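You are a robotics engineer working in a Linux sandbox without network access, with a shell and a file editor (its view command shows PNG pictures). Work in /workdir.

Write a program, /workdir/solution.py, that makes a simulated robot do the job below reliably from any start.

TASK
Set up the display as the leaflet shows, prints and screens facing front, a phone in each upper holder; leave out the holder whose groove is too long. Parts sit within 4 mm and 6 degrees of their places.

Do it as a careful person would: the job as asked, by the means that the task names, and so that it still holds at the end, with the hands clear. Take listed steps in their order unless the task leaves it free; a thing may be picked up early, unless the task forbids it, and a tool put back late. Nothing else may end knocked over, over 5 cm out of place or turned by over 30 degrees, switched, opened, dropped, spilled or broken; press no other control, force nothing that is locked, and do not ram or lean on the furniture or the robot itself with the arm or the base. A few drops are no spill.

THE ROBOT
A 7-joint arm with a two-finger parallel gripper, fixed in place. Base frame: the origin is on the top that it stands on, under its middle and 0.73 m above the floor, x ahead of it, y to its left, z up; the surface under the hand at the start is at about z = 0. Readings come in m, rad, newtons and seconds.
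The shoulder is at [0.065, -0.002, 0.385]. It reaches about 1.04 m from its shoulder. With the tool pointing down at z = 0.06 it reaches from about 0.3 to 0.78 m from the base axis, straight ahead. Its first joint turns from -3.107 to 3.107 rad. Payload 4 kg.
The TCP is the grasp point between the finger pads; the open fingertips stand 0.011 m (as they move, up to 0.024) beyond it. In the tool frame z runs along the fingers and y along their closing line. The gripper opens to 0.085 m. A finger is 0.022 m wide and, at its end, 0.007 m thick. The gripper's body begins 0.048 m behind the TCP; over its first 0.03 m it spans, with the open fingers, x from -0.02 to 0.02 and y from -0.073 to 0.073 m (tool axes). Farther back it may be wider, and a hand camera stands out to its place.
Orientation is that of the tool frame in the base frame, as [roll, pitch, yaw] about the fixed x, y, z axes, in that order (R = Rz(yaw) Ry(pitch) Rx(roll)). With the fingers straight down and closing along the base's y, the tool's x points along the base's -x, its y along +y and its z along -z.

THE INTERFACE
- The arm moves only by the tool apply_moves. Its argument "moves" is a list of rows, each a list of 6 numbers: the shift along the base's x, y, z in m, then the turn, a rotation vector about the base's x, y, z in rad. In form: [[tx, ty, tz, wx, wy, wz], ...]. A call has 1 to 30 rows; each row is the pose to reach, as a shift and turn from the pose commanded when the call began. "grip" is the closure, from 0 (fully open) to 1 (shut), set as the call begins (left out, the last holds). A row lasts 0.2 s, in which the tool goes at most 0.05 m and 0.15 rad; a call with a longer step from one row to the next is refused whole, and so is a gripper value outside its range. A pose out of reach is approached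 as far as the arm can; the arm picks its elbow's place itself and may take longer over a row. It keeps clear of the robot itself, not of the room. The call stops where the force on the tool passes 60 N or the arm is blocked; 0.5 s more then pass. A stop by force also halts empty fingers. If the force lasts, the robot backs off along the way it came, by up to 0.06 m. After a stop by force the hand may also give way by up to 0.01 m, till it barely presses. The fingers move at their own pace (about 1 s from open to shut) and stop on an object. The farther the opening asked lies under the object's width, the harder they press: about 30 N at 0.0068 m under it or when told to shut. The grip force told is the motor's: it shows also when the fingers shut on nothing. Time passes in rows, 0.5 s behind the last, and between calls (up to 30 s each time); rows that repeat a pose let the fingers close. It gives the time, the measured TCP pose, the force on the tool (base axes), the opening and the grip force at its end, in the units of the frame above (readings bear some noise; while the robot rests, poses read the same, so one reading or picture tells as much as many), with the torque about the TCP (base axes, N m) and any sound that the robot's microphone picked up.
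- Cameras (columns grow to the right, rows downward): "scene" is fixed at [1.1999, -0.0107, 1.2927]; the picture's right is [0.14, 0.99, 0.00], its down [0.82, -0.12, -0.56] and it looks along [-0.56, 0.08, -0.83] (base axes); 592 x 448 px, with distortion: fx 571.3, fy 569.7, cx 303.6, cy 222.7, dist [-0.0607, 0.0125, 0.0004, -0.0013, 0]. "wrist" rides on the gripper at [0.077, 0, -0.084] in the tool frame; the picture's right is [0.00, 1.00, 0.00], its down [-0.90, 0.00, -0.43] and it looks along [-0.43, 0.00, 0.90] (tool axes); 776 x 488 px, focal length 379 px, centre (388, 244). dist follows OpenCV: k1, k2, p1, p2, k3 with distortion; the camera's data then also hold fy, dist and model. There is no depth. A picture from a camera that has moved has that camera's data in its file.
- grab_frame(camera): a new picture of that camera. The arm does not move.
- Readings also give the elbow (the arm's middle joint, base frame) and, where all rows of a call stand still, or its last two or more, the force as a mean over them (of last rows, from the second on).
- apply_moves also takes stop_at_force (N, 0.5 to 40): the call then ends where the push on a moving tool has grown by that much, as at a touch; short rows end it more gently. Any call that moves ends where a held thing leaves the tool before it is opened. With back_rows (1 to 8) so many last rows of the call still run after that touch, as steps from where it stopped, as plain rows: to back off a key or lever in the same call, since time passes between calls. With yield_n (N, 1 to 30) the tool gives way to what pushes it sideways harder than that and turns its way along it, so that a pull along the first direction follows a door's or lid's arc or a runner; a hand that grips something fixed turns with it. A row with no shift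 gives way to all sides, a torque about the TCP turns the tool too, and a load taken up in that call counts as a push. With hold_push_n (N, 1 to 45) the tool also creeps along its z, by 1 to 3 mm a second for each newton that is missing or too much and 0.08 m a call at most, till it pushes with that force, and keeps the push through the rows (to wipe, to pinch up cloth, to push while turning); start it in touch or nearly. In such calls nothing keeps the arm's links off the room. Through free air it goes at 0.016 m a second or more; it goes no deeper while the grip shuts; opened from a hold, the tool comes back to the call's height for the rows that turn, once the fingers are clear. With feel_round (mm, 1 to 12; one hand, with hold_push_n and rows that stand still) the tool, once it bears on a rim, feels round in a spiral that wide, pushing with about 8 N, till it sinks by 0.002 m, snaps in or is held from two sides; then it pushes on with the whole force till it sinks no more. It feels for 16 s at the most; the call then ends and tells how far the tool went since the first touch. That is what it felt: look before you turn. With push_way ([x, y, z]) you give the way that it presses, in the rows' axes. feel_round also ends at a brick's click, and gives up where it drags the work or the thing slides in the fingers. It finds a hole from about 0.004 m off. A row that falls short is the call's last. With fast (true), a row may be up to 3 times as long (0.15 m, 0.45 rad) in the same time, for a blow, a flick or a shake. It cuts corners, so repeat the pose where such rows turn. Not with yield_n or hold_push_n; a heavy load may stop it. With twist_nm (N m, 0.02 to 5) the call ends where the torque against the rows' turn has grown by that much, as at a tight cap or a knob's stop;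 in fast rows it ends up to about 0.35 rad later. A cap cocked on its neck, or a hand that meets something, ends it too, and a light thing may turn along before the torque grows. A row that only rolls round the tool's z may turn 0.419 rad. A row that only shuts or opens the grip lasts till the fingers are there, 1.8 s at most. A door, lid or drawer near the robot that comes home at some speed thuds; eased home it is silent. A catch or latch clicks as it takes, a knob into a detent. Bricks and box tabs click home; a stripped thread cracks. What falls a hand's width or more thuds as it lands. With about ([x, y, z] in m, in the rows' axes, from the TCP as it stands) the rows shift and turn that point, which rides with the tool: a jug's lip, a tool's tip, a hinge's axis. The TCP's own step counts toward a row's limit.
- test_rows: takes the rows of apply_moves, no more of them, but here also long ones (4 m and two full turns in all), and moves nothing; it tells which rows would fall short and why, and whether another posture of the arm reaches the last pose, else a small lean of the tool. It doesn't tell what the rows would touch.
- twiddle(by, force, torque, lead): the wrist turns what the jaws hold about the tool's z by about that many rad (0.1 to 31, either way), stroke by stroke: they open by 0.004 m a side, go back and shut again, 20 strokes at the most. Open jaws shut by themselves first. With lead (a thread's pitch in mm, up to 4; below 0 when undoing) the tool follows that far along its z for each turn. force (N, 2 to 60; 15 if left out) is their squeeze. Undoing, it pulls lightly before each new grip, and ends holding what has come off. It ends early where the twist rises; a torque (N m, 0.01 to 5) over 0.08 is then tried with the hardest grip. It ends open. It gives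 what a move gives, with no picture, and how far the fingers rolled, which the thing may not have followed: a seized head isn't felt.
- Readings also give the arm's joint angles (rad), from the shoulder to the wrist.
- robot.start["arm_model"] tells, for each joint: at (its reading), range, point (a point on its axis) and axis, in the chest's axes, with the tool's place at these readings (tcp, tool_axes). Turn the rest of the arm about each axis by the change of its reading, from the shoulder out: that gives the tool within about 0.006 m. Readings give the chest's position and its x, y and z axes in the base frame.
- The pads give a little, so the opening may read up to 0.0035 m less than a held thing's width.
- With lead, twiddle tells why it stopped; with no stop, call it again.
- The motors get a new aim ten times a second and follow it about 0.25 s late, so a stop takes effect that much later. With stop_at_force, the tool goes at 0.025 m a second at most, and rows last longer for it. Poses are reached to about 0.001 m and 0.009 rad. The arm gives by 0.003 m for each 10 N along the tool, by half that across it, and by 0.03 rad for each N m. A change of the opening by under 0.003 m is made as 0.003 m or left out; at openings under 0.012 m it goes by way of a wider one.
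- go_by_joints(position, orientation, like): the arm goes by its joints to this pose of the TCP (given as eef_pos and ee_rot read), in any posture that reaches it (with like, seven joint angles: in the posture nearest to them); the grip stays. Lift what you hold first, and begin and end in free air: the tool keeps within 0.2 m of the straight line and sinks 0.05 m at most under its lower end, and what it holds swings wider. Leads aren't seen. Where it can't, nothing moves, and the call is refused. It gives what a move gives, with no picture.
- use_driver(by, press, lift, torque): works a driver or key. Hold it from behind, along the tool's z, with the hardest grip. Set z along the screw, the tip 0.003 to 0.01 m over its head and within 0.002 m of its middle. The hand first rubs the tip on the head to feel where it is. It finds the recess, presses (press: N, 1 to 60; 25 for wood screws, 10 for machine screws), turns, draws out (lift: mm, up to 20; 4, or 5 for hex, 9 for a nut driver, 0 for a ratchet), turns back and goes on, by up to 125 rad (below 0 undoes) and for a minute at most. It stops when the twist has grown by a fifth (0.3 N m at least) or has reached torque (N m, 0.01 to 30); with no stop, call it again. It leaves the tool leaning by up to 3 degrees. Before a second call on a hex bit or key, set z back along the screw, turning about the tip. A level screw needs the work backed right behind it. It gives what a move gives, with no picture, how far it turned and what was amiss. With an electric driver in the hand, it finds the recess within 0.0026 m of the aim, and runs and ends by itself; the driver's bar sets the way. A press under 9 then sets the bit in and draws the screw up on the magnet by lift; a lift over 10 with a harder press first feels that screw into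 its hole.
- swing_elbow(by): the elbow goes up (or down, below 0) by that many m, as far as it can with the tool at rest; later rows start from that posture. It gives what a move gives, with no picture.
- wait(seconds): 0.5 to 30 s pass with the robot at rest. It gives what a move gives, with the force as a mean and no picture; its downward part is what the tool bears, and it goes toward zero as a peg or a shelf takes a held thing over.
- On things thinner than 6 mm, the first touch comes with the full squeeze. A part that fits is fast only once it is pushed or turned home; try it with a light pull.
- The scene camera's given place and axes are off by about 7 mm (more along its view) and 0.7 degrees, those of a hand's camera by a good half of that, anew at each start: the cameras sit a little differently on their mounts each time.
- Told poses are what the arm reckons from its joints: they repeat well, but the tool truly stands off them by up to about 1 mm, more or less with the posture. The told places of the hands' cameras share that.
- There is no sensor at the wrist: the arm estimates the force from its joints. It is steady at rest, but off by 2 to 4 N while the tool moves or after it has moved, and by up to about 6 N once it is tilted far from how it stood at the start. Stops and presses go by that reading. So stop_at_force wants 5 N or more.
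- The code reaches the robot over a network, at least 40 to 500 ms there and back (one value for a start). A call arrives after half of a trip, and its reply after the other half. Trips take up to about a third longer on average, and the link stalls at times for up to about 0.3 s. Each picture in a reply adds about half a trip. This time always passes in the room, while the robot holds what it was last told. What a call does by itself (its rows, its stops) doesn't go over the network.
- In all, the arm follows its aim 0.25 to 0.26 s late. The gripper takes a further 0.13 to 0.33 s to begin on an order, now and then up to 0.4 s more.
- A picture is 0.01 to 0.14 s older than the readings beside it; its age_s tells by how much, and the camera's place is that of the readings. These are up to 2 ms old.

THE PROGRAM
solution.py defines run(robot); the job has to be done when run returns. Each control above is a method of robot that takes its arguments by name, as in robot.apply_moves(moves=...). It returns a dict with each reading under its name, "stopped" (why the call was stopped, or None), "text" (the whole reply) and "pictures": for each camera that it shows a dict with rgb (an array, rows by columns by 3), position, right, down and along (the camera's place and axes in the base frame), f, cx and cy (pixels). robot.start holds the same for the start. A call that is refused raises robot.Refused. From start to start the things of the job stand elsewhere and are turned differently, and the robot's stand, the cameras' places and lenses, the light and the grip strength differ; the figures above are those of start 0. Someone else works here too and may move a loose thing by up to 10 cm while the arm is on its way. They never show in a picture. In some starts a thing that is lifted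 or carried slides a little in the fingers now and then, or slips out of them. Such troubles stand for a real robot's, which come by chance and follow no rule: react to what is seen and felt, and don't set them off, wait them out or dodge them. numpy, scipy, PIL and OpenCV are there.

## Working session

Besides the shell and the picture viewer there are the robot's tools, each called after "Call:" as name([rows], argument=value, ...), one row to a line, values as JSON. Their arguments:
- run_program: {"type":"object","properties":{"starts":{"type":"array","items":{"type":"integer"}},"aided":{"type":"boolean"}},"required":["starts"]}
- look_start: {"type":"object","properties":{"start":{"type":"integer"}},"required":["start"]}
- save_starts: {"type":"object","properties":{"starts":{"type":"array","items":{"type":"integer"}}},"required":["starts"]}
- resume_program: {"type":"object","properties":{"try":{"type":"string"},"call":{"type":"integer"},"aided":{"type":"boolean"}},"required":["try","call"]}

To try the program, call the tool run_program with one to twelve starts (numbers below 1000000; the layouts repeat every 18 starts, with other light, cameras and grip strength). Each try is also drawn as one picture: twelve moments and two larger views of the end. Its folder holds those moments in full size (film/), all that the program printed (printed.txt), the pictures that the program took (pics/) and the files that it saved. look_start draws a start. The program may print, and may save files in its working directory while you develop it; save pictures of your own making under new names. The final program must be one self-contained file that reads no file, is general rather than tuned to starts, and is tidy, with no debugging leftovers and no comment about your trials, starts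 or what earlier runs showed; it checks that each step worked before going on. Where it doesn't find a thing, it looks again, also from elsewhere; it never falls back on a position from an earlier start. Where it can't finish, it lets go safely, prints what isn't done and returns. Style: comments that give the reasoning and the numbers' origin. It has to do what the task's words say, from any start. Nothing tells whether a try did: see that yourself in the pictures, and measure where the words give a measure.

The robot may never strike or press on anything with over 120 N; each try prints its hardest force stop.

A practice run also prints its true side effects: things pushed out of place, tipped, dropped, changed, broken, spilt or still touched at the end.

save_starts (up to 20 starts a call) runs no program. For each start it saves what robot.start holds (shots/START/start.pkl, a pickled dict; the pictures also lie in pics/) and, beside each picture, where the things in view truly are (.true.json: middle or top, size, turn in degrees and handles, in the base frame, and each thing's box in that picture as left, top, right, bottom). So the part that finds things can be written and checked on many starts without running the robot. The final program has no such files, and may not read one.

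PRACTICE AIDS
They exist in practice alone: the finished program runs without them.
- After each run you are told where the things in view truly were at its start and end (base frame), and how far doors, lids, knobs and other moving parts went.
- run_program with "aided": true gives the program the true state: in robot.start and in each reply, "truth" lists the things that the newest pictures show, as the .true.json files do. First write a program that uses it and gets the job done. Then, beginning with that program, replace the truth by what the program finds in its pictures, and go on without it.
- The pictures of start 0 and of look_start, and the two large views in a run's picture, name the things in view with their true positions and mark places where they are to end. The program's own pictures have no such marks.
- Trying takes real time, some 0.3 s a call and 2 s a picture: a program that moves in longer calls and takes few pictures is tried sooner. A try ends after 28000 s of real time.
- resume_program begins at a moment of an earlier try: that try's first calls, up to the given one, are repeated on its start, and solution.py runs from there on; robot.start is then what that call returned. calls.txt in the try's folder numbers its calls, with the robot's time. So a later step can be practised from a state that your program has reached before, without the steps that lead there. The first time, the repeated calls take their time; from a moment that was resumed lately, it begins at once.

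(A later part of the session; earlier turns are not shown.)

Call:
run_program(starts=[4,9,15,17,3,10], aided=true)

```text
start 4: the program ran to its end; ended at 660 s after 348 calls; force stops 0; side effects: none; picture: runs/016_start4/film.png
truly, at the start (base frame, m): display riser middle [0.212, -0.33, 0.057], turned 90.0 degrees; display riser middle [0.212, -0.272, 0.057], turned 90.0 degrees; display shelf middle [0.339, -0.496, 0.029], turned 21.0 degrees; green sign middle [0.307, -0.303, 0.062], turned 90.0 degrees; dummy phone middle [0.197, 0.165, 0.085], turned 90.0 degrees; yellow phone holder middle [0.31, 0.135, 0.033], turned 0.0 degrees; yellow name tile middle [0.442, -0.343, 0.027], turned 90.0 degrees; dummy phone middle [0.197, 0.28, 0.085], turned 90.0 degrees; purple phone holder middle [0.391, 0.217, 0.033], turned -11.0 degrees; purple name tile middle [0.442, -0.268, 0.027], turned 90.0 degrees; white phone holder middle [0.42, 0.135, 0.033], turned 0.0 degrees; white name tile middle [0.382, -0.343, 0.027], turned 90.0 degrees; red phone holder middle [0.297, 0.316, 0.032], turned -46.0 degrees; red name tile middle [0.382, -0.268, 0.027], turned 90.0 degrees; display plinth middle [0.292, -0.075, 0.021], turned 90.0 degrees; display ware board middle [0.312, -0.075, 0.021], turned 90.0 degrees
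truly, at the end (base frame, m): display riser middle [0.229, -0.21, 0.061], turned 90.0 degrees; display riser middle [0.229, 0.06, 0.061], turned 90.0 degrees; display shelf middle [0.229, -0.074, 0.112], turned 90.0 degrees; green sign middle [0.23, -0.075, 0.165], turned 90.0 degrees; dummy phone middle [0.203, -0.161, 0.179], turned 90.0 degrees; yellow phone holder middle [0.218, -0.161, 0.125], turned 0.0 degrees; yellow name tile middle [0.276, -0.159, 0.114], turned 90.0 degrees; dummy phone middle [0.203, 0.011, 0.179], turned 88.0 degrees; purple phone holder middle [0.219, 0.011, 0.125], turned -2.0 degrees; purple name tile middle [0.276, 0.01, 0.114], turned 89.0 degrees; white phone holder middle [0.343, -0.135, 0.048], turned 0.0 degrees; white name tile middle [0.4, -0.135, 0.037], turned 90.0 degrees; red phone holder middle [0.342, -0.015, 0.047], turned 0.0 degrees; red name tile middle [0.4, -0.015, 0.037], turned 90.0 degrees; display plinth middle [0.292, -0.075, 0.021], turned 90.0 degrees; display ware board middle [0.312, -0.075, 0.021], turned 90.0 degrees
yellow holder: it slipped out of the fingers
done

start 9: the program ran to its end; ended at 700 s after 323 calls; force stops 0; side effects: none; picture: runs/016_start9/film.png
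truly, at the start (base frame, m): display riser middle [0.212, -0.38, 0.057], turned 90.0 degrees; display shelf middle [0.357, -0.55, 0.029], turned 169.0 degrees; green sign middle [0.307, -0.353, 0.062], turned 90.0 degrees; dummy phone middle [0.197, 0.115, 0.085], turned 90.0 degrees; yellow phone holder middle [0.31, 0.085, 0.033], turned 0.0 degrees; yellow name tile middle [0.442, -0.393, 0.027], turned 90.0 degrees; dummy phone middle [0.197, 0.23, 0.085], turned 90.0 degrees; purple phone holder middle [0.388, 0.179, 0.033], turned 102.0 degrees; purple name tile middle [0.442, -0.318, 0.027], turned 90.0 degrees; white phone holder middle [0.42, 0.085, 0.033], turned 0.0 degrees; white name tile middle [0.382, -0.393, 0.027], turned 90.0 degrees; red phone holder middle [0.31, 0.265, 0.032], turned 0.0 degrees; red name tile middle [0.382, -0.318, 0.027], turned 90.0 degrees; display plinth middle [0.292, -0.125, 0.021], turned 90.0 degrees; display ware board middle [0.312, -0.125, 0.021], turned 90.0 degrees
truly, at the end (base frame, m): display riser middle [0.229, -0.26, 0.061], turned 90.0 degrees; display riser middle [0.229, 0.01, 0.061], turned 90.0 degrees; display shelf middle [0.229, -0.125, 0.112], turned 90.0 degrees; green sign middle [0.229, -0.125, 0.165], turned 90.0 degrees; dummy phone middle [0.202, -0.211, 0.179], turned 90.0 degrees; yellow phone holder middle [0.217, -0.211, 0.125], turned 0.0 degrees; yellow name tile middle [0.275, -0.21, 0.114], turned 90.0 degrees; dummy phone middle [0.204, -0.039, 0.179], turned 89.0 degrees; purple phone holder middle [0.22, -0.04, 0.125], turned -1.0 degrees; purple name tile middle [0.276, -0.04, 0.114], turned 89.0 degrees; white phone holder middle [0.343, -0.184, 0.048], turned -1.0 degrees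; white name tile middle [0.4, -0.186, 0.037], turned 90.0 degrees; red phone holder middle [0.341, -0.065, 0.047], turned 0.0 degrees; red name tile middle [0.4, -0.065, 0.037], turned 90.0 degrees; display plinth middle [0.292, -0.125, 0.021], turned 90.0 degrees; display ware board middle [0.312, -0.125, 0.021], turned 90.0 degrees
done

start 15: the program ran to its end; ended at 617 s after 340 calls; force stops 0; side effects: none; picture: runs/016_start15/film.png
truly, at the start (base frame, m): display riser middle [0.212, -0.28, 0.057], turned 90.0 degrees; display riser middle [0.212, -0.222, 0.057], turned 90.0 degrees; display shelf middle [0.362, -0.472, 0.028], turned -180.0 degrees; green sign middle [0.307, -0.253, 0.062], turned 90.0 degrees; dummy phone middle [0.197, 0.215, 0.085], turned 90.0 degrees; yellow phone holder middle [0.297, 0.199, 0.033], turned -119.0 degrees; yellow name tile middle [0.442, -0.293, 0.027], turned 90.0 degrees; dummy phone middle [0.197, 0.33, 0.085], turned 90.0 degrees; purple phone holder middle [0.42, 0.275, 0.033], turned 0.0 degrees; purple name tile middle [0.442, -0.218, 0.027], turned 90.0 degrees; white phone holder middle [0.42, 0.185, 0.033], turned 0.0 degrees; white name tile middle [0.382, -0.293, 0.027], turned 90.0 degrees; red phone holder middle [0.31, 0.365, 0.032], turned 0.0 degrees; red name tile middle [0.382, -0.218, 0.027], turned 90.0 degrees; display plinth middle [0.292, -0.025, 0.021], turned 90.0 degrees; display ware board middle [0.312, -0.025, 0.021], turned 90.0 degrees
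truly, at the end (base frame, m): display riser middle [0.228, -0.16, 0.061], turned 90.0 degrees; display riser middle [0.229, 0.11, 0.061], turned 90.0 degrees; display shelf middle [0.229, -0.025, 0.112], turned 90.0 degrees; green sign middle [0.229, -0.025, 0.165], turned 90.0 degrees; dummy phone middle [0.202, -0.109, 0.179], turned 89.0 degrees; yellow phone holder middle [0.217, -0.111, 0.125], turned -1.0 degrees; yellow name tile middle [0.275, -0.11, 0.114], turned 90.0 degrees; dummy phone middle [0.208, 0.061, 0.179], turned 91.0 degrees; purple phone holder middle [0.223, 0.062, 0.125], turned 1.0 degrees; purple name tile middle [0.276, 0.06, 0.114], turned 90.0 degrees; white phone holder middle [0.344, -0.085, 0.048], turned 0.0 degrees; white name tile middle [0.4, -0.086, 0.037], turned 90.0 degrees; red phone holder middle [0.342, 0.035, 0.047], turned 0.0 degrees; red name tile middle [0.4, 0.035, 0.037], turned 90.0 degrees; display plinth middle [0.292, -0.025, 0.021], turned 90.0 degrees; display ware board middle [0.312, -0.025, 0.021], turned 90.0 degrees
phone: it is not where it was
GIVE UP phone plate lost

start 17: the program ran to its end; ended at 594 s after 307 calls; force stops 0; side effects: none; picture: runs/016_start17/film.png
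truly, at the start (base frame, m): display riser middle [0.212, -0.38, 0.057], turned 90.0 degrees; display riser middle [0.212, -0.322, 0.057], turned 90.0 degrees; display shelf middle [0.312, -0.493, 0.029], turned 180.0 degrees; green sign middle [0.307, -0.353, 0.062], turned 90.0 degrees; dummy phone middle [0.197, 0.115, 0.085], turned 90.0 degrees; yellow phone holder middle [0.31, 0.085, 0.033], turned 0.0 degrees; yellow name tile middle [0.442, -0.393, 0.027], turned 90.0 degrees; dummy phone middle [0.197, 0.23, 0.085], turned 90.0 degrees; purple phone holder middle [0.42, 0.175, 0.033], turned 0.0 degrees; purple name tile middle [0.442, -0.318, 0.027], turned 90.0 degrees; white phone holder middle [0.42, 0.085, 0.033], turned 0.0 degrees; white name tile middle [0.382, -0.393, 0.027], turned 90.0 degrees; red phone holder middle [0.31, 0.265, 0.032], turned 0.0 degrees; red name tile middle [0.382, -0.318, 0.027], turned 90.0 degrees; display ware board middle [0.312, -0.125, 0.021], turned 90.0 degrees; display plinth middle [0.292, -0.125, 0.021], turned 90.0 degrees
truly, at the end (base frame, m): display riser middle [0.229, -0.26, 0.061], turned 90.0 degrees; display riser middle [0.228, 0.01, 0.061], turned 90.0 degrees; display shelf middle [0.229, -0.125, 0.112], turned 90.0 degrees; green sign middle [0.229, -0.125, 0.165], turned 90.0 degrees; dummy phone middle [0.203, -0.211, 0.179], turned 90.0 degrees; yellow phone holder middle [0.218, -0.211, 0.125], turned 0.0 degrees; yellow name tile middle [0.276, -0.21, 0.114], turned 90.0 degrees; dummy phone middle [0.202, -0.039, 0.179], turned 91.0 degrees; purple phone holder middle [0.218, -0.04, 0.125], turned 0.0 degrees; purple name tile middle [0.275, -0.039, 0.114], turned 90.0 degrees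; white phone holder middle [0.343, -0.185, 0.048], turned 0.0 degrees; white name tile middle [0.4, -0.185, 0.037], turned 90.0 degrees; red phone holder middle [0.343, -0.065, 0.047], turned 0.0 degrees; red name tile middle [0.4, -0.065, 0.037], turned 90.0 degrees; display plinth middle [0.292, -0.125, 0.021], turned 90.0 degrees; display ware board middle [0.312, -0.125, 0.021], turned 90.0 degrees
done

start 3: the program ran to its end; ended at 319 s after 155 calls; force stops 0; side effects: fair shelf is still touched; picture: runs/016_start3/film.png
truly, at the start (base frame, m): display riser middle [0.383, -0.013, 0.057], turned 135.0 degrees; display riser middle [0.342, 0.028, 0.057], turned 135.0 degrees; display shelf middle [0.564, -0.069, 0.029], turned 37.0 degrees; green sign middle [0.431, 0.074, 0.062], turned 135.0 degrees; dummy phone middle [0.023, 0.327, 0.085], turned 135.0 degrees; yellow phone holder middle [0.124, 0.385, 0.033], turned 45.0 degrees; yellow name tile middle [0.555, 0.141, 0.027], turned 135.0 degrees; dummy phone middle [-0.059, 0.408, 0.085], turned 135.0 degrees; purple phone holder middle [0.138, 0.527, 0.033], turned 45.0 degrees; purple name tile middle [0.502, 0.194, 0.027], turned 135.0 degrees; white phone holder middle [0.201, 0.463, 0.033], turned 45.0 degrees; white name tile middle [0.513, 0.098, 0.027], turned 135.0 degrees; red phone holder middle [-0.009, 0.495, 0.032], turned 139.0 degrees; red name tile middle [0.46, 0.151, 0.027], turned 135.0 degrees; display plinth middle [0.26, 0.224, 0.021], turned 135.0 degrees; display ware board middle [0.274, 0.238, 0.021], turned 135.0 degrees
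truly, at the end (base frame, m): display riser middle [0.31, 0.084, 0.062], turned 135.0 degrees; display riser middle [0.12, 0.276, 0.063], turned 135.0 degrees; display shelf middle [0.216, 0.182, 0.114], turned 134.0 degrees; green sign middle [0.221, 0.186, 0.167], turned 134.0 degrees; dummy phone middle [0.023, 0.327, 0.085], turned 135.0 degrees; yellow phone holder middle [0.124, 0.385, 0.033], turned 45.0 degrees; yellow name tile middle [0.555, 0.141, 0.027], turned 135.0 degrees; dummy phone middle [-0.059, 0.408, 0.085], turned 135.0 degrees; purple phone holder middle [0.138, 0.527, 0.033], turned 45.0 degrees; purple name tile middle [0.502, 0.194, 0.027], turned 135.0 degrees; white phone holder middle [0.201, 0.463, 0.033], turned 45.0 degrees; white name tile middle [0.513, 0.098, 0.027], turned 135.0 degrees; red phone holder middle [-0.009, 0.495, 0.032], turned 139.0 degrees; red name tile middle [0.46, 0.151, 0.027], turned 135.0 degrees; display plinth middle [0.26, 0.224, 0.021], turned 135.0 degrees; display ware board middle [0.274, 0.238, 0.021], turned 135.0 degrees
GIVE UP sign it does not stay in its place

start 10: the program ran to its end; ended at 432 s after 234 calls; force stops 0; side effects: fair riser0 is still touched; picture: runs/016_start10/film.png
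truly, at the start (base frame, m): display riser middle [0.383, 0.058, 0.057], turned 135.0 degrees; display riser middle [0.342, 0.099, 0.057], turned 135.0 degrees; display shelf middle [0.534, 0.049, 0.029], turned -135.0 degrees; green sign middle [0.431, 0.144, 0.062], turned 135.0 degrees; dummy phone middle [0.022, 0.397, 0.085], turned 135.0 degrees; yellow phone holder middle [0.124, 0.456, 0.033], turned 45.0 degrees; yellow name tile middle [0.555, 0.212, 0.027], turned 135.0 degrees; dummy phone middle [-0.059, 0.479, 0.085], turned 135.0 degrees; purple phone holder middle [0.138, 0.598, 0.033], turned 45.0 degrees; purple name tile middle [0.502, 0.265, 0.027], turned 135.0 degrees; white phone holder middle [0.194, 0.529, 0.033], turned 152.0 degrees; white name tile middle [0.513, 0.169, 0.027], turned 135.0 degrees; red phone holder middle [-0.004, 0.583, 0.032], turned 45.0 degrees; red name tile middle [0.46, 0.222, 0.027], turned 135.0 degrees; display leaflet middle [0.32, -0.169, 0.133], turned 133.0 degrees
truly, at the end (base frame, m): display riser middle [0.309, 0.151, 0.127], turned 135.0 degrees; display riser middle [0.12, 0.346, 0.062], turned 135.0 degrees; display shelf middle [0.534, 0.049, 0.029], turned -135.0 degrees; green sign middle [0.431, 0.144, 0.062], turned 135.0 degrees; dummy phone middle [0.022, 0.397, 0.085], turned 135.0 degrees; yellow phone holder middle [0.124, 0.456, 0.033], turned 45.0 degrees; yellow name tile middle [0.555, 0.212, 0.027], turned 135.0 degrees; dummy phone middle [-0.059, 0.479, 0.085], turned 135.0 degrees; purple phone holder middle [0.138, 0.598, 0.033], turned 45.0 degrees; purple name tile middle [0.502, 0.265, 0.027], turned 135.0 degrees; white phone holder middle [0.194, 0.529, 0.033],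 turned 152.0 degrees; white name tile middle [0.513, 0.169, 0.027], turned 135.0 degrees; red phone holder middle [-0.004, 0.583, 0.032], turned 45.0 degrees; red name tile middle [0.46, 0.222, 0.027], turned 135.0 degrees; display plinth middle [0.26, 0.295, 0.021], turned 135.0 degrees; display ware board middle [0.274, 0.309, 0.021], turned 135.0 degrees
GIVE UP riser it would not go into its place
```

```bash
cd /workdir/dev; python3 events.py 016_start{4,9,15,17,3,10} | cut -c1-150; cd ../runs; grep -h -E "STOP|SOUND|TROUBLE|REFUSED|LOW" 016_start*/notes.txt | cut -c1-200
```

```text
== 016_start4 349
  108 IN HAND yellow phone holder [ 2.1 -3.1 32.7] w 65.6 z 33.0 tilt 0 0
  210 MOVED purple phone holder [216.  10. 125.] 0.0 0 -> [212.  11. 125.] -1.0 0 hand at 180 182
  310 MOVED purple phone holder [214.  11. 125.] -1.0 0 -> [218.  11. 125.] -1.0 0 hand at 137 113
  322 MOVED purple phone holder [218.  11. 125.] -1.0 0 -> [223.  11. 125.] -2.0 0 hand at 113 116
  323 IN HAND dummy phone [ 2.5 -0.9  1.4] w 76.4 z 179.0 tilt 22 21
  334 IN HAND dummy phone [1.6 0.  4. ] w 76.0 z 179.0 tilt 21 22
  344 MOVED purple phone holder [223.  11. 125.] -1.0 0 -> [219.  11. 125.] -2.0 0 hand at 113 115
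== 016_start9 324
  100 IN HAND green sign [-4.   0.   0.4] w 85.3 z 165.0 tilt 0 5
  318 MOVED purple phone holder [217. -40. 125.] 0.0 0 -> [220. -40. 125.] -1.0 0 hand at 138 113
== 016_start15 341
  321 MOVED purple phone holder [217.  62. 125.] 0.0 0 -> [221.  62. 125.] 0.0 0 hand at 138 125
== 016_start17 308
  99 IN HAND green sign [ 2.9  0.  -0.7] w 85.3 z 165.0 tilt 0 4
  123 IN HAND yellow phone holder [-0.8  0.1 -2.7] w 73.4 z 156.0 tilt 1 4
  130 IN HAND yellow phone holder [-0.7  1.   2.1] w 79.2 z 125.0 tilt 3 0
  163 IN HAND white phone holder [2.2 0.1 2.7] w 59.8 z 94.0 tilt 0 1
== 016_start3 156
  97 IN HAND green sign [ 4.2 -0.  -0.2] w 85.3 z 167.0 tilt 3 8
  108 IN HAND green sign [ 4.1 -0.  -0.3] w 85.3 z 167.0 tilt 3 8
  118 IN HAND display shelf [-2.6  0.6  0.5] w 80.0 z 114.0 tilt 3 3
  119 IN HAND green sign [3.7 0.6 0.9] w 85.3 z 167.0 tilt 2 8
  138 IN HAND green sign [ 4.2 -0.1 -0.2] w 85.3 z 167.0 tilt 3 8
  149 IN HAND green sign [ 2.9 -0.  -0.2] w 85.3 z 167.0 tilt 3 8
== 016_start10 235
64 LOW ELBOW [-49.7 81.5 -15.2 25.5 29.9 100.8 44.9]
66 LOW ELBOW [-49.9 82.4 -15.2 25.2 29.8 100.7 45.3]
67 LOW ELBOW [-51.7 81.7 -14.9 33.8 29.8 93.6 43.0]
68 LOW ELBOW [-51.7 81.7 -14.9 33.7 29.8 93.6 43.0]
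69 LOW ELBOW [-51.7 81.7 -14.9 33.7 29.8 93.6 43.0]
70 LOW ELBOW [-51.8 77.3 -14.9 35.4 29.2 96.3 43.7]
330 TROUBLE phone it is not where it was
108 STOP stopped in row 5: the held thing left the tool; the commanded pose is now the measured one
109 TROUBLE yellow holder it slipped out of the fingers
70 LOW ELBOW [-59.5 74.4 -10.5 44.6 21.8 73.2 35.9]
71 LOW ELBOW [-59.5 74.9 -10.6 43.3 21.6 74.4 36.5]
72 LOW ELBOW [-59.5 74.9 -10.6 43.2 21.5 74.5 36.5]
150 LOW ELBOW [-53.7 76.8 -55.3 132.1 89.2 16.2 25.5]
152 LOW ELBOW [-51.9 78.0 -55.0 130.6 88.3 16.6 27.3]
153 LOW ELBOW [-48.7 85.3 -55.4 129.4 106.3 20.7 10.9]
154 LOW ELBOW [-48.2 84.6 -54.9 129.1 105.0 19.8 12.3]
155 LOW ELBOW [-48.2 84.7 -54.9 129.2 105.1 19.8 12.3]
156 LOW ELBOW [-47.9 76.5 -57.4 131.3 93.2 17.0 17.5]
```

```bash
cd /workdir/runs; for s in 4 9 15 17 3 10; do echo == $s $(grep mount 016_start$s/notes.txt); awk '/grasp/{name=$3" "$4} /down/{n++} /rests/{printf "%s:%d ", name, n; n=0} END{print n}' 016_start$s/notes.txt | sed 's/[0-9]*\.[0-9]*//g'; done; grep -E "held|fit|down|rests" 016_start10/notes.txt | sed -n '4,60p' | cut -c1-100
```

```text
== 4 15 mount [-0.97 0.82 3.80 -0.32 -0.00 -0.20] [291.8 -74.7 12.0 0.00 0.00 90.1] [0.98 1.00 1.07]
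riser :1 riser :1 shelf :1 sign :1 yellow holder:1 purple holder:1 white holder:1 red holder:1 yellow name:1 purple name:1 white name:1 red name:1 phone :1 phone :3 phone :0 phone :0 phone :0 0
== 9 19 mount [-0.25 0.91 1.19 0.39 0.11 -0.19] [292.1 -124.7 12.0 0.00 0.00 90.1] [0.93 1.00 1.13]
riser :1 riser :1 shelf :1 sign :1 sign :0 yellow holder:1 purple holder:1 white holder:1 red holder:1 yellow name:1 purple name:1 white name:1 red name:1 phone :1 phone :1 0
== 15 15 mount [1.41 -1.83 1.25 -0.11 0.29 0.45] [293.0 -25.0 12.0 -0.00 0.00 90.0] [0.96 1.00 1.04]
riser :1 riser :1 shelf :1 sign :1 yellow holder:1 purple holder:1 white holder:1 red holder:1 yellow name:1 purple name:1 white name:1 red name:1 phone :1 phone :1 phone :2 0
== 17 19 mount [2.98 1.35 1.30 0.16 -0.03 0.16] [291.5 -125.2 12.0 -0.00 0.01 90.0] [0.97 1.00 1.16]
riser :1 riser :1 shelf :1 sign :1 sign :0 yellow holder:1 purple holder:1 white holder:1 red holder:1 yellow name:1 purple name:1 white name:1 red name:1 phone :1 phone :1 0
== 3 15 mount [0.54 2.83 2.44 0.00 0.70 0.62] [259.5 223.4 12.0 -0.01 0.01 134.9] [0.97 1.00 1.14]
riser :1 riser :1 shelf :1 sign :1 sign :0 sign :0 sign :1 sign :0 0
== 10 15 mount [1.51 1.52 -1.21 0.37 0.03 -0.11] [259.7 295.2 12.0 -0.00 0.00 135.1] [0.95 1.00 1.15]
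riser :1 riser :11 riser :9 20
26 fit riser [-0.03 0.81 0.03 0.04 -0.07 0.06] 0.97 119
33 held riser [-0.14 0.24 -0.15 0.02 -0.06 0.19] 0.94 135
35 held riser [0.40 -0.16 0.03 0.13 -0.01 -0.04] 0.81 126
35 fit plinth [-0.42 0.17 -0.03 -0.02 0.00 -0.03] 0.98 236
38 down [0.00 0.00 0.00] [0.53 -0.12 0.33] [0.10 -0.11 0.15] [-0.10 0.60 0.80] False
42 fit riser [-0.29 -0.15 -0.16 -0.11 0.05 0.14] 0.98 120
42 rests riser [0.19 -0.25 0.17 -0.01 -0.07 0.30]
45 fit riser [-0.14 0.99 0.04 0.12 -0.00 0.28] 0.93 120
52 held riser [-0.27 0.05 0.01 0.11 -0.03 0.04] 0.80 136
54 held riser [0.04 0.04 -0.04 0.02 0.06 0.13] 0.99 136
54 fit plinth [0.22 -0.18 0.39 0.01 0.06 0.04] 0.95 239
57 down [0.00 0.00 0.00] [-0.25 -0.21 13.0] [0.10 -0.10 0.21] [-1.00 -0.20 1.30] False
60 down [0.40 0.20 0.00] [0.18 -0.22 11.4] [-0.25 -0.10 -0.31] [-0.30 -0.30 0.10] False
63 down [0.00 0.60 0.00] [0.06 0.09 10.0] [0.27 -0.28 0.21] [0.10 0.60 0.00] False
66 down [0.00 0.80 0.00] [0.37 -0.07 7.23] [0.09 0.42 0.15] [1.20 1.20 0.20] False
69 held riser [-0.10 0.04 -0.01 -0.13 -0.00 -0.02] 0.51 136
71 held riser [0.15 0.02 0.02 -0.06 0.05 -0.05] 0.50 136
71 fit plinth [0.17 0.24 -0.10 -0.03 -0.00 0.00] 0.89 239
74 down [0.00 0.00 0.00] [-0.33 0.52 4.75] [0.37 -0.09 0.16] [-0.20 1.00 0.20] False
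77 down [0.20 -0.20 0.00] [-0.07 -0.78 4.94] [-0.03 0.09 -0.36] [-0.10 1.40 1.20] False
80 down [0.40 0.00 0.00] [0.65 -0.08 4.84] [-0.15 -0.02 -0.07] [0.50 -3.20 0.30] False
83 down [-0.40 -0.20 0.00] [0.32 -0.79 5.04] [-0.26 -0.21 0.16] [0.00 -0.60 0.40] False
86 down [-0.40 0.00 0.00] [-0.04 0.29 4.84] [0.08 -0.09 0.04] [0.40 0.10 1.20] False
89 down [-0.80 -0.20 0.00] [-0.54 -0.07 4.74] [0.08 -0.09 0.04] [0.10 -0.60 0.90] False
92 held riser [-0.01 0.08 0.04 -0.02 0.02 0.04] 0.50 136
94 held riser [0.12 -0.03 2.50 -0.02 0.08 -0.03] 0.62 136
94 fit plinth [-0.11 -0.26 0.12 -0.01 0.02 -0.17] 0.88 241
97 down [0.00 0.00 0.00] [-0.53 -0.23 2.05] [0.00 0.06 -0.20] [-1.00 1.30 0.90] False
101 fit riser [-0.15 -2.98 4.26 0.21 0.10 0.28] 0.82 123
101 rests riser [-0.56 -3.37 6.31 0.21 0.16 0.08]
103 fit riser [0.23 -0.26 0.00 0.01 -0.07 -0.01] 0.82 124
111 held riser [0.00 0.04 0.00 0.00 0.02 -0.06] 0.43 136
113 held riser [0.06 0.13 2.17 0.03 0.05 0.01] 0.52 136
113 fit plinth [0.14 -0.05 0.13 0.01 0.03 0.19] 0.96 239
116 down [0.00 0.00 0.00] [0.40 -0.82 3.90] [-0.14 -0.23 -0.05] [0.20 -0.30 0.50] False
119 down [0.00 0.20 0.00] [-0.29 0.62 3.50] [0.09 0.18 -0.11] [0.80 0.60 0.30] False
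122 down [0.00 0.00 0.00] [0.12 0.04 3.50] [-0.03 -0.23 -0.05] [1.40 0.40 0.40] False
125 down [-0.60 -0.40 0.00] [-0.36 0.14 3.60] [0.20 0.18 -0.11] [-0.80 1.10 -0.80] False
128 held riser [-0.18 0.01 -0.16 0.09 -0.03 0.01] 0.57 136
130 held riser [0.04 0.01 -0.09 0.02 0.04 0.04] 0.60 136
130 fit plinth [-0.00 0.16 -0.13 0.01 0.02 0.04] 0.98 243
133 down [0.00 0.00 0.00] [-0.10 -0.62 3.84] [-0.16 -0.17 0.08] [-1.10 1.30 0.90] False
136 down [0.00 0.20 0.00] [-0.36 0.54 3.84] [0.19 0.34 0.09] [-0.50 -1.10 -0.70] False
139 down [0.40 0.20 0.00] [0.47 -0.47 3.84] [-0.04 -0.17 0.08] [-0.50 0.20 -0.50] False
142 down [0.40 0.40 0.00] [0.26 0.59 3.54] [-0.04 -0.17 0.08] [1.10 1.10 -0.70] False
145 down [-0.60 -0.20 0.00] [0.04 -0.61 3.44] [-0.04 -0.17 -0.32] [-0.70 0.40 -0.40] False
149 fit riser [0.10 -0.32 2.96 0.21 -0.25 -0.09] 0.84 124
149 rests riser [-0.20 -1.06 6.39 0.17 -0.42 -0.41]
151 fit riser [-0.34 0.20 0.00 -0.00 0.16 0.26] 0.82 123
159 held riser [0.03 0.03 0.05 0.06 0.03 -0.08] 0.47 136
161 held riser [0.17 0.02 0.01 0.01 0.06 -0.02] 0.43 136
161 fit plinth [0.02 -0.05 -0.05 -0.01 -0.01 0.04] 0.97 240
164 down [0.00 0.00 0.00] [0.11 -0.13 6.07] [-0.33 0.12 0.03] [0.50 0.90 0.10] False
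167 down [-0.20 0.40 0.00] [-0.02 1.24 6.06] [0.07 -0.11 0.03] [-0.30 0.50 0.10] False
170 down [-0.40 0.20 0.00] [-0.04 0.26 6.06] [0.24 0.18 -0.37] [-0.50 1.30 -0.60] False
173 down [-0.60 -0.40 0.00] [-0.37 -0.31 6.06] [0.13 -0.11 0.03] [-2.40 1.60 -0.60] False
176 held riser [0.10 0.03 1.20 0.03 0.06 -0.01] 0.55 136
```

```bash
cd /workdir; ls; ls dev dev/src; wc -l dev/src/*; cat dev/src/10_head.py dev/src/20_shapes.py
```

```text
dev
lay.py
pics
runs
shots
solution.py
start0
dev:
bal009.pkl
base.py
build.py
cal0.pkl
cal009.pkl
cam.py
cases.pkl
collect.py
events.py
exp1.py
exp2.py
hook.py
lib.py
m1.py
m2.py
m3.py
meas.py
mkdata.py
mont.py
mounts.pkl
note.py
offplan.py
replay.py
sol.py
src
src_v1
t1.py
t10.py
t11.py
t12.py
t13.py
t14.py
t15.py
t16.py
t2.py
t3.py
t4.py
t5.py
t6.py
t7.py
t8.py
t9.py

dev/src:
10_head.py
20_shapes.py
30_vision.py
40_arm.py
50_parts.py
60_job.py
   80 dev/src/10_head.py
  232 dev/src/20_shapes.py
  380 dev/src/30_vision.py
  141 dev/src/40_arm.py
   78 dev/src/50_parts.py
  484 dev/src/60_job.py
 1395 total
"""Sets up the phone-holder display in the order of its leaflet.

    risers -> shelf -> sign -> upper holders -> lower holders -> name tiles -> phones

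Every part is found by fitting its drawing (edges or outline) to pictures of the hand's
camera. The slots leave half a millimetre a side, no more than the arm scatters, so a part
is measured in the fingers together with its slot, and is then felt into place.

Lengths are in mm and angles in degrees, except in the calls to the robot. A pose is a
4 x 4 matrix. Each part's frame lies in the middle of its underside, with x to the right,
y to the back and z up as the part stands in the finished display.
"""
from collections import namedtuple
from itertools import permutations, product

import cv2
import numpy as np
from numpy.linalg import inv, norm
from scipy.spatial.transform import Rotation


class Trouble(Exception):
    """A step has not worked, but may be tried again; the message says how it failed."""


class GiveUp(Exception):
    """A step can't be done."""


# ---------------------------------------------------------------------------------- poses

def pose(at=(0, 0, 0), turn=(0, 0, 0)):
    """The pose with this place and this rotation vector."""
    matrix = np.eye(4)
    matrix[:3, :3] = Rotation.from_rotvec(np.radians(turn)).as_matrix()
    matrix[:3, 3] = at
    return matrix


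def twist(matrix):
    """Place and rotation vector of a pose, as six numbers."""
    return np.r_[matrix[:3, 3], np.degrees(Rotation.from_matrix(matrix[:3, :3]).as_rotvec())]


def untwist(six):
    return pose(six[:3], six[3:])


def put(matrix, points):
    return np.asarray(points, float) @ matrix[:3, :3].T + matrix[:3, 3]


def raised(matrix, by):
    return pose((0, 0, by)) @ matrix


def heading_of(matrix):
    return np.degrees(np.arctan2(matrix[1, 0], matrix[0, 0]))


def tilt_of(matrix):
    return np.degrees(np.arccos(np.clip(matrix[2, 2], -1, 1)))


def apart(one, other):
    """Distance and angle between two poses."""
    six = twist(inv(one) @ other)
    return norm(six[:3]), norm(six[3:])


def wrapped(angle):
    return (angle + 180) % 360 - 180


def pointing_down(heading, front=0, right=0):
    """A hand whose camera is on the side `heading`, its wrist leaning to -y and to +x."""
    return (pose(turn=(front, 0, 0)) @ pose(turn=(0, right, 0))
            @ pose(turn=(0, 0, heading)) @ pose(turn=(180, 0, 0)))


# --------------------------------------------------------------------------------- shapes

# Kinds of edge: any change, dark to bright, a bright line, and the rim of a felt-lined pad.
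ANY, STEP, LINE, FELT = range(4)


class Shape:
    """Convex solids, which hide things and get in the way, and the edges a camera sees."""

    def __init__(self):
        self.corners = []               # of each solid
        self.planes = []                # of each solid: outward normals and offsets
        self.edges = np.zeros((0, 8))   # samples: point, direction, kind, weight; none if it is rounded
        self.skin = np.zeros((0, 3))    # points all over the surface

    def prism(self, profile, left, right, spacing=5):
        """Adds a solid with a convex, anticlockwise profile in (y, z), from x = left to right."""
        profile = np.array(profile, float)
        sides = np.roll(profile, -1, 0) - profile
        normals = np.c_[np.zeros(len(sides)), sides[:, 1], -sides[:, 0]] / norm(sides, axis=1)[:, None]
        self.planes.append(np.r_[np.c_[normals, -(normals[:, 1:] * profile).sum(1)],
                                 [[-1, 0, 0, left], [1, 0, 0, -right]]])
        self.corners.append(np.array([(x, y, z) for x in (left, right) for y, z in profile]))
        rim = np.concatenate([np.linspace(a, a + side, int(norm(side) / spacing) + 1, endpoint=False)
                              for a, side in zip(profile, sides)])
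        rings = int(np.ptp(profile, axis=0).min() / 2 / spacing) + 1
        face = np.concatenate([rim + (rim.mean(0) - rim) * k / rings for k in range(1, rings + 1)])
        layers = [(x, rim) for x in np.linspace(left, right, int((right - left) / spacing) + 2)]
        self.skin = np.concatenate([self.skin] + [np.c_[np.full(len(points), x), points]
                                                  for x, points in layers + [(left, face), (right, face)]])
        return self

    def box(self, xs, ys, zs, spacing=5):
        (left, right), (front, back), (low, high) = sorted(xs), sorted(ys), sorted(zs)
        return self.prism([(front, low), (back, low), (back, high), (front, high)], left, right, spacing)

    def block(self, middle, size, spacing=5):
        """Adds a box that stands on the point `middle`."""
        (x, y, z), (width, depth, height) = middle, size
        return self.box((x - width / 2, x + width / 2), (y - depth / 2, y + depth / 2), (z, z + height), spacing)

    def line(self, start, end, kind=ANY):
        """Adds an edge. A short one weighs as much as a long one, for it tells as much."""
        start, end = np.array(start, float), np.array(end, float)
        length = norm(end - start)
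        count = int(np.clip(length / 2.5, min(7, max(1, length - 2)), 30))
        points = start + np.outer(np.arange(1, count + 1) / (count + 1), end - start)
        about = [*(end - start) / length, kind, 1 / max(count, 7)]
        self.edges = np.r_[self.edges, np.c_[points, np.tile(about, (count, 1))]]
        return self

    def outline(self, corners, kind=ANY):
        for start, end in zip(corners, corners[1:] + corners[:1]):
            self.line(start, end, kind)
        return self

    def rectangle(self, middle, size, kind=ANY):
        (x, y, z), (width, depth) = middle, size
        return self.outline([(x + i * width / 2, y + j * depth / 2, z)
                             for i, j in ((-1, -1), (1, -1), (1, 1), (-1, 1))], kind)

    def circle(self, middle, diameter, kind=ANY):
        return self.outline([np.add(middle, (diameter / 2 * np.cos(a), diameter / 2 * np.sin(a), 0))
                             for a in np.radians(np.arange(0, 360, 30))], kind)

    def plate(self, size, inset=0):
        """Adds a box on the origin with its twelve edges, which show `inset` if they are rounded."""
        width, depth, height = np.subtract(size, 2 * inset)
        for i, j in product((-0.5, 0.5), repeat=2):
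            self.line((i * width, j * depth, inset), (i * width, j * depth, inset + height))
        self.rectangle((0, 0, inset), (width, depth)).rectangle((0, 0, inset + height), (width, depth))
        return self.block((0, 0, inset), (width, depth, height))

    def printed(self, size, half_width, start, end, kind):
        """Adds a rectangle on a plate's front. For a STEP, start is below if it is dark inside."""
        return self.outline([(i * half_width, -size[1] / 2, z)
                             for i, z in ((-1, start), (1, start), (1, end), (-1, end))], kind)


# The kit's measures, taken from calibrated close pictures; the depths by touch.
BOARD_TOP = 12                          # the ware board, on which the parts are laid out
PLINTH_SIZE = (300, 245, 18)
SHELF_SIZE = (300, 118, 12)
SIGN_BLOCK = (92, 28, 22)               # on the shelf's middle; it carries the sign's slot
RISER_SIZE = (12, 90, 78)
PEG = (8, 11)                           # diameter and height, on the riser's top
SIGN_SIZE = (80, 6, 100)
TILE_SIZE = (48, 6, 30)
PHONE_SIZE = (71, 10, 146)
HOLDER_WIDTH, HOLDER_LENGTH, LONG_HOLDER_LENGTH = 60, 74, 86
PAD = (64, 78)                          # a holder's place: a felt-lined recess
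PLINTH_Y = 20                           # the plinth stands this far behind the board's middle
RISER_X, RISER_Y = 135, 63.5
LOWER_X, LOWER_PAD_Y, LOWER_TILE_Y = 60, -50, -108
UPPER_X, UPPER_PAD_Y, UPPER_TILE_Y = 85, 12, -46
PAD_DEPTH, TILE_DEPTH, RISER_DEPTH, SIGN_DEPTH = 3, 8, 13, 14
PLAY = 1                                # by which a slot is wider and longer than its part

# The racks that are fixed to the ware board, from the board's middle.
RISER_RACKS = [(-255, 100), (-197, 100)]
SIGN_RACK = (-227.5, 5)
TILE_RACKS = [(-267.5, -70), (-192.5, -70), (-267.5, -130), (-192.5, -130)]
PHONE_RACKS = [(240, 115), (355, 115)]


def deck(size, pad_x, pad_y, tile_y):
    """What plinth and shelf share: a board with two pads and a tile's slot before each."""
    top = size[2]
    shape = Shape().block((0, 0, 0), size, 8).rectangle((0, 0, top), size[:2])
    for side in (-1, 1):
        shape.rectangle((side * pad_x, pad_y, top), PAD, FELT)
        shape.rectangle((side * pad_x, tile_y, top), np.add(TILE_SIZE[:2], PLAY), STEP)
    return shape


def plinth_shape():
    shape = deck(PLINTH_SIZE, LOWER_X, LOWER_PAD_Y, LOWER_TILE_Y)
    for side in (-1, 1):
        shape.rectangle((side * RISER_X, RISER_Y, PLINTH_SIZE[2]), np.add(RISER_SIZE[:2], PLAY), STEP)
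    return shape


def shelf_shape():
    shape = deck(SHELF_SIZE, UPPER_X, UPPER_PAD_Y, UPPER_TILE_Y).block((0, 0, SHELF_SIZE[2]), SIGN_BLOCK)
    top = SHELF_SIZE[2] + SIGN_BLOCK[2]
    shape.rectangle((0, 0, top), SIGN_BLOCK[:2]).rectangle((0, 0, top), np.add(SIGN_SIZE[:2], PLAY), STEP)
    for side in (-1, 1):
        shape.circle((side * RISER_X, 0, SHELF_SIZE[2]), PEG[0] + PLAY, STEP)
    return shape


def riser_shape():
    return Shape().plate(RISER_SIZE, 0.1).block((0, 0, RISER_SIZE[2]), (PEG[0], PEG[0], PEG[1]))


def holder_shape(length):
    """A clay slab rolled up at both ends: 21 x 28 mm in front, 34 x 41 mm behind. Its outline
    lies 0.4 mm inside the bumps of its glaze."""
    shape, side, end = Shape(), HOLDER_WIDTH / 2 - 0.4, length / 2 - 0.4
    angles = np.radians(np.arange(0, 360, 22.5))
    for middle, half_length, half_height in ((10.5 - end, 10.5, 13.8), (end - 17, 17, 20.2)):
        fullness = np.where(np.sin(angles) < 0, 0.78, 0.95)   # the rolls are squarer below
        y, z = (np.sign(v) * np.abs(v) ** fullness for v in (np.cos(angles), np.sin(angles)))
        shape.prism(np.c_[middle + half_length * y, half_height * (1 + z)], -side, side)
    return shape.box((-side, side), (10.5 - end, end - 17), (0, 4.5))


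def room_shape():
    """From the plinth: the table, and a wedge that holds the leaflet behind the ware board."""
    return (Shape().block((0, 0, -BOARD_TOP - 50), (3000, 3000, 50), 1000)
            .prism([(155, -BOARD_TOP), (480, -BOARD_TOP), (480, 265), (350, 265)], -700, -50, 40))


def board_shape():
    """The ware board and its racks, with the origin on its top."""
    shape = Shape().block((0, 0, -BOARD_TOP), (880, 350, BOARD_TOP), 100).rectangle((0, 0, 0), (880, 350))
    for places, size in ((RISER_RACKS, (27, 105, 12)), ([SIGN_RACK], (95, 21, 30)),
                         (TILE_RACKS, (63, 20, 8)), (PHONE_RACKS, (86, 25, 30))):
        for x, y in places:
            shape.block((x, y, 0), size, 100)
    return shape


PLINTH, SHELF, RISER, BOARD = plinth_shape(), shelf_shape(), riser_shape(), board_shape()
SIGN = Shape().plate(SIGN_SIZE, 0.2).printed(SIGN_SIZE, 35.9, 20.3, 95.7, LINE)       # its white border
TILE = Shape().plate(TILE_SIZE, 0.2).printed(TILE_SIZE, 18.35, 25.4, 13.6, STEP)      # its white label
PHONE = Shape().plate(PHONE_SIZE, 0.6).printed(PHONE_SIZE, 33, 2.7, 143.3, STEP)      # its dark glass
ROOM = room_shape()
ROBOT = Shape().box((-150, 135), (-150, 150), (0, 100), 40).block((65, 0, 100), (110, 110, 350), 40)
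HOLDER, LONG_HOLDER = holder_shape(HOLDER_LENGTH), holder_shape(LONG_HOLDER_LENGTH)
FULL_OPENING = 85


def fingertip(opening):
    """How far the tips stand beyond the TCP: 24 shut, 11 open; they swing on 57 mm links."""
    return 24 - 57.2 + np.sqrt(57.2 ** 2 - (opening / 2 - 5.6) ** 2)


def hand_shape(opening, known={}):
    """The hand in the tool's frame. A rib doubles each finger's thickness just behind its tip."""
    opening = round(float(opening) * 2) / 2
    if opening not in known:
        half, tip, shape = opening / 2, fingertip(opening), Shape()
        for side in (-1, 1):
            shape.box((-11, 11), (side * half, side * (half + 7)), (tip - 38, tip), 4)
            shape.box((-8, 8), (side * (half + 7), side * (half + 14)), (tip - 40, tip - 4), 4)
            shape.box((-15, 15), (side * half, side * min(half + 34, 73)), (-48, tip - 38), 6)
        shape.box((-20, 20), (-73, 73), (-90, -48), 7)
        shape.box((-36, 36), (-36, 36), (-150, -78), 10)     # the gripper's round base
        shape.box((-42, 42), (-42, 42), (-320, -150), 20)    # the wrist
        shape.box((-88, -42), (-50, 50), (-225, -165), 15)   # a housing on the wrist
        shape.box((40, 92), (-23, 23), (-125, -76), 7)       # the camera
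        shape.box((-54, 40), (-20, 20), (-110, -83), 7)      # its bracket, which stands out behind
        known[opening] = shape
    return known[opening]


Solid = namedtuple("Solid", "planes corners middle radius")


def solids_of(shape, where):
    back, solids = inv(where), []
    for planes, corners in zip(shape.planes, shape.corners):
        corners = put(where, corners)
        middle = corners.mean(0)
        solids.append(Solid(planes @ back, corners, middle, norm(corners - middle, axis=1).max()))
    return solids


def clearance(points, solids, enough=40):
    """The least distance of the points from the solids (never too much), up to `enough`."""
    least, low, high = enough, points.min(0), points.max(0)
    for planes, corners, _, _ in solids:
        if (corners.min(0) < high + least).all() and (corners.max(0) > low - least).all():
            least = min(least, (planes[:, :3] @ points.T + planes[:, 3:]).max(0).min())
    return least


def hidden(points, eye, solids):
    """Which points the solids hide from the eye. A solid doesn't hide its own surface."""
    result = np.zeros(len(points), bool)
    for planes, *_ in solids:
        start = planes[:, :3] @ eye + planes[:, 3] + 0.3
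        rate = (points - eye) @ planes[:, :3].T
        rate[np.abs(rate) < 1e-9] = 1e-9
        crossing = -start / rate
        enters = np.where(rate < 0, crossing, 0).max(1)
        leaves = np.where(rate > 0, crossing, 1).min(1)
        result |= (enters < np.minimum(leaves, 1)) & (enters > 0)
    return result
```

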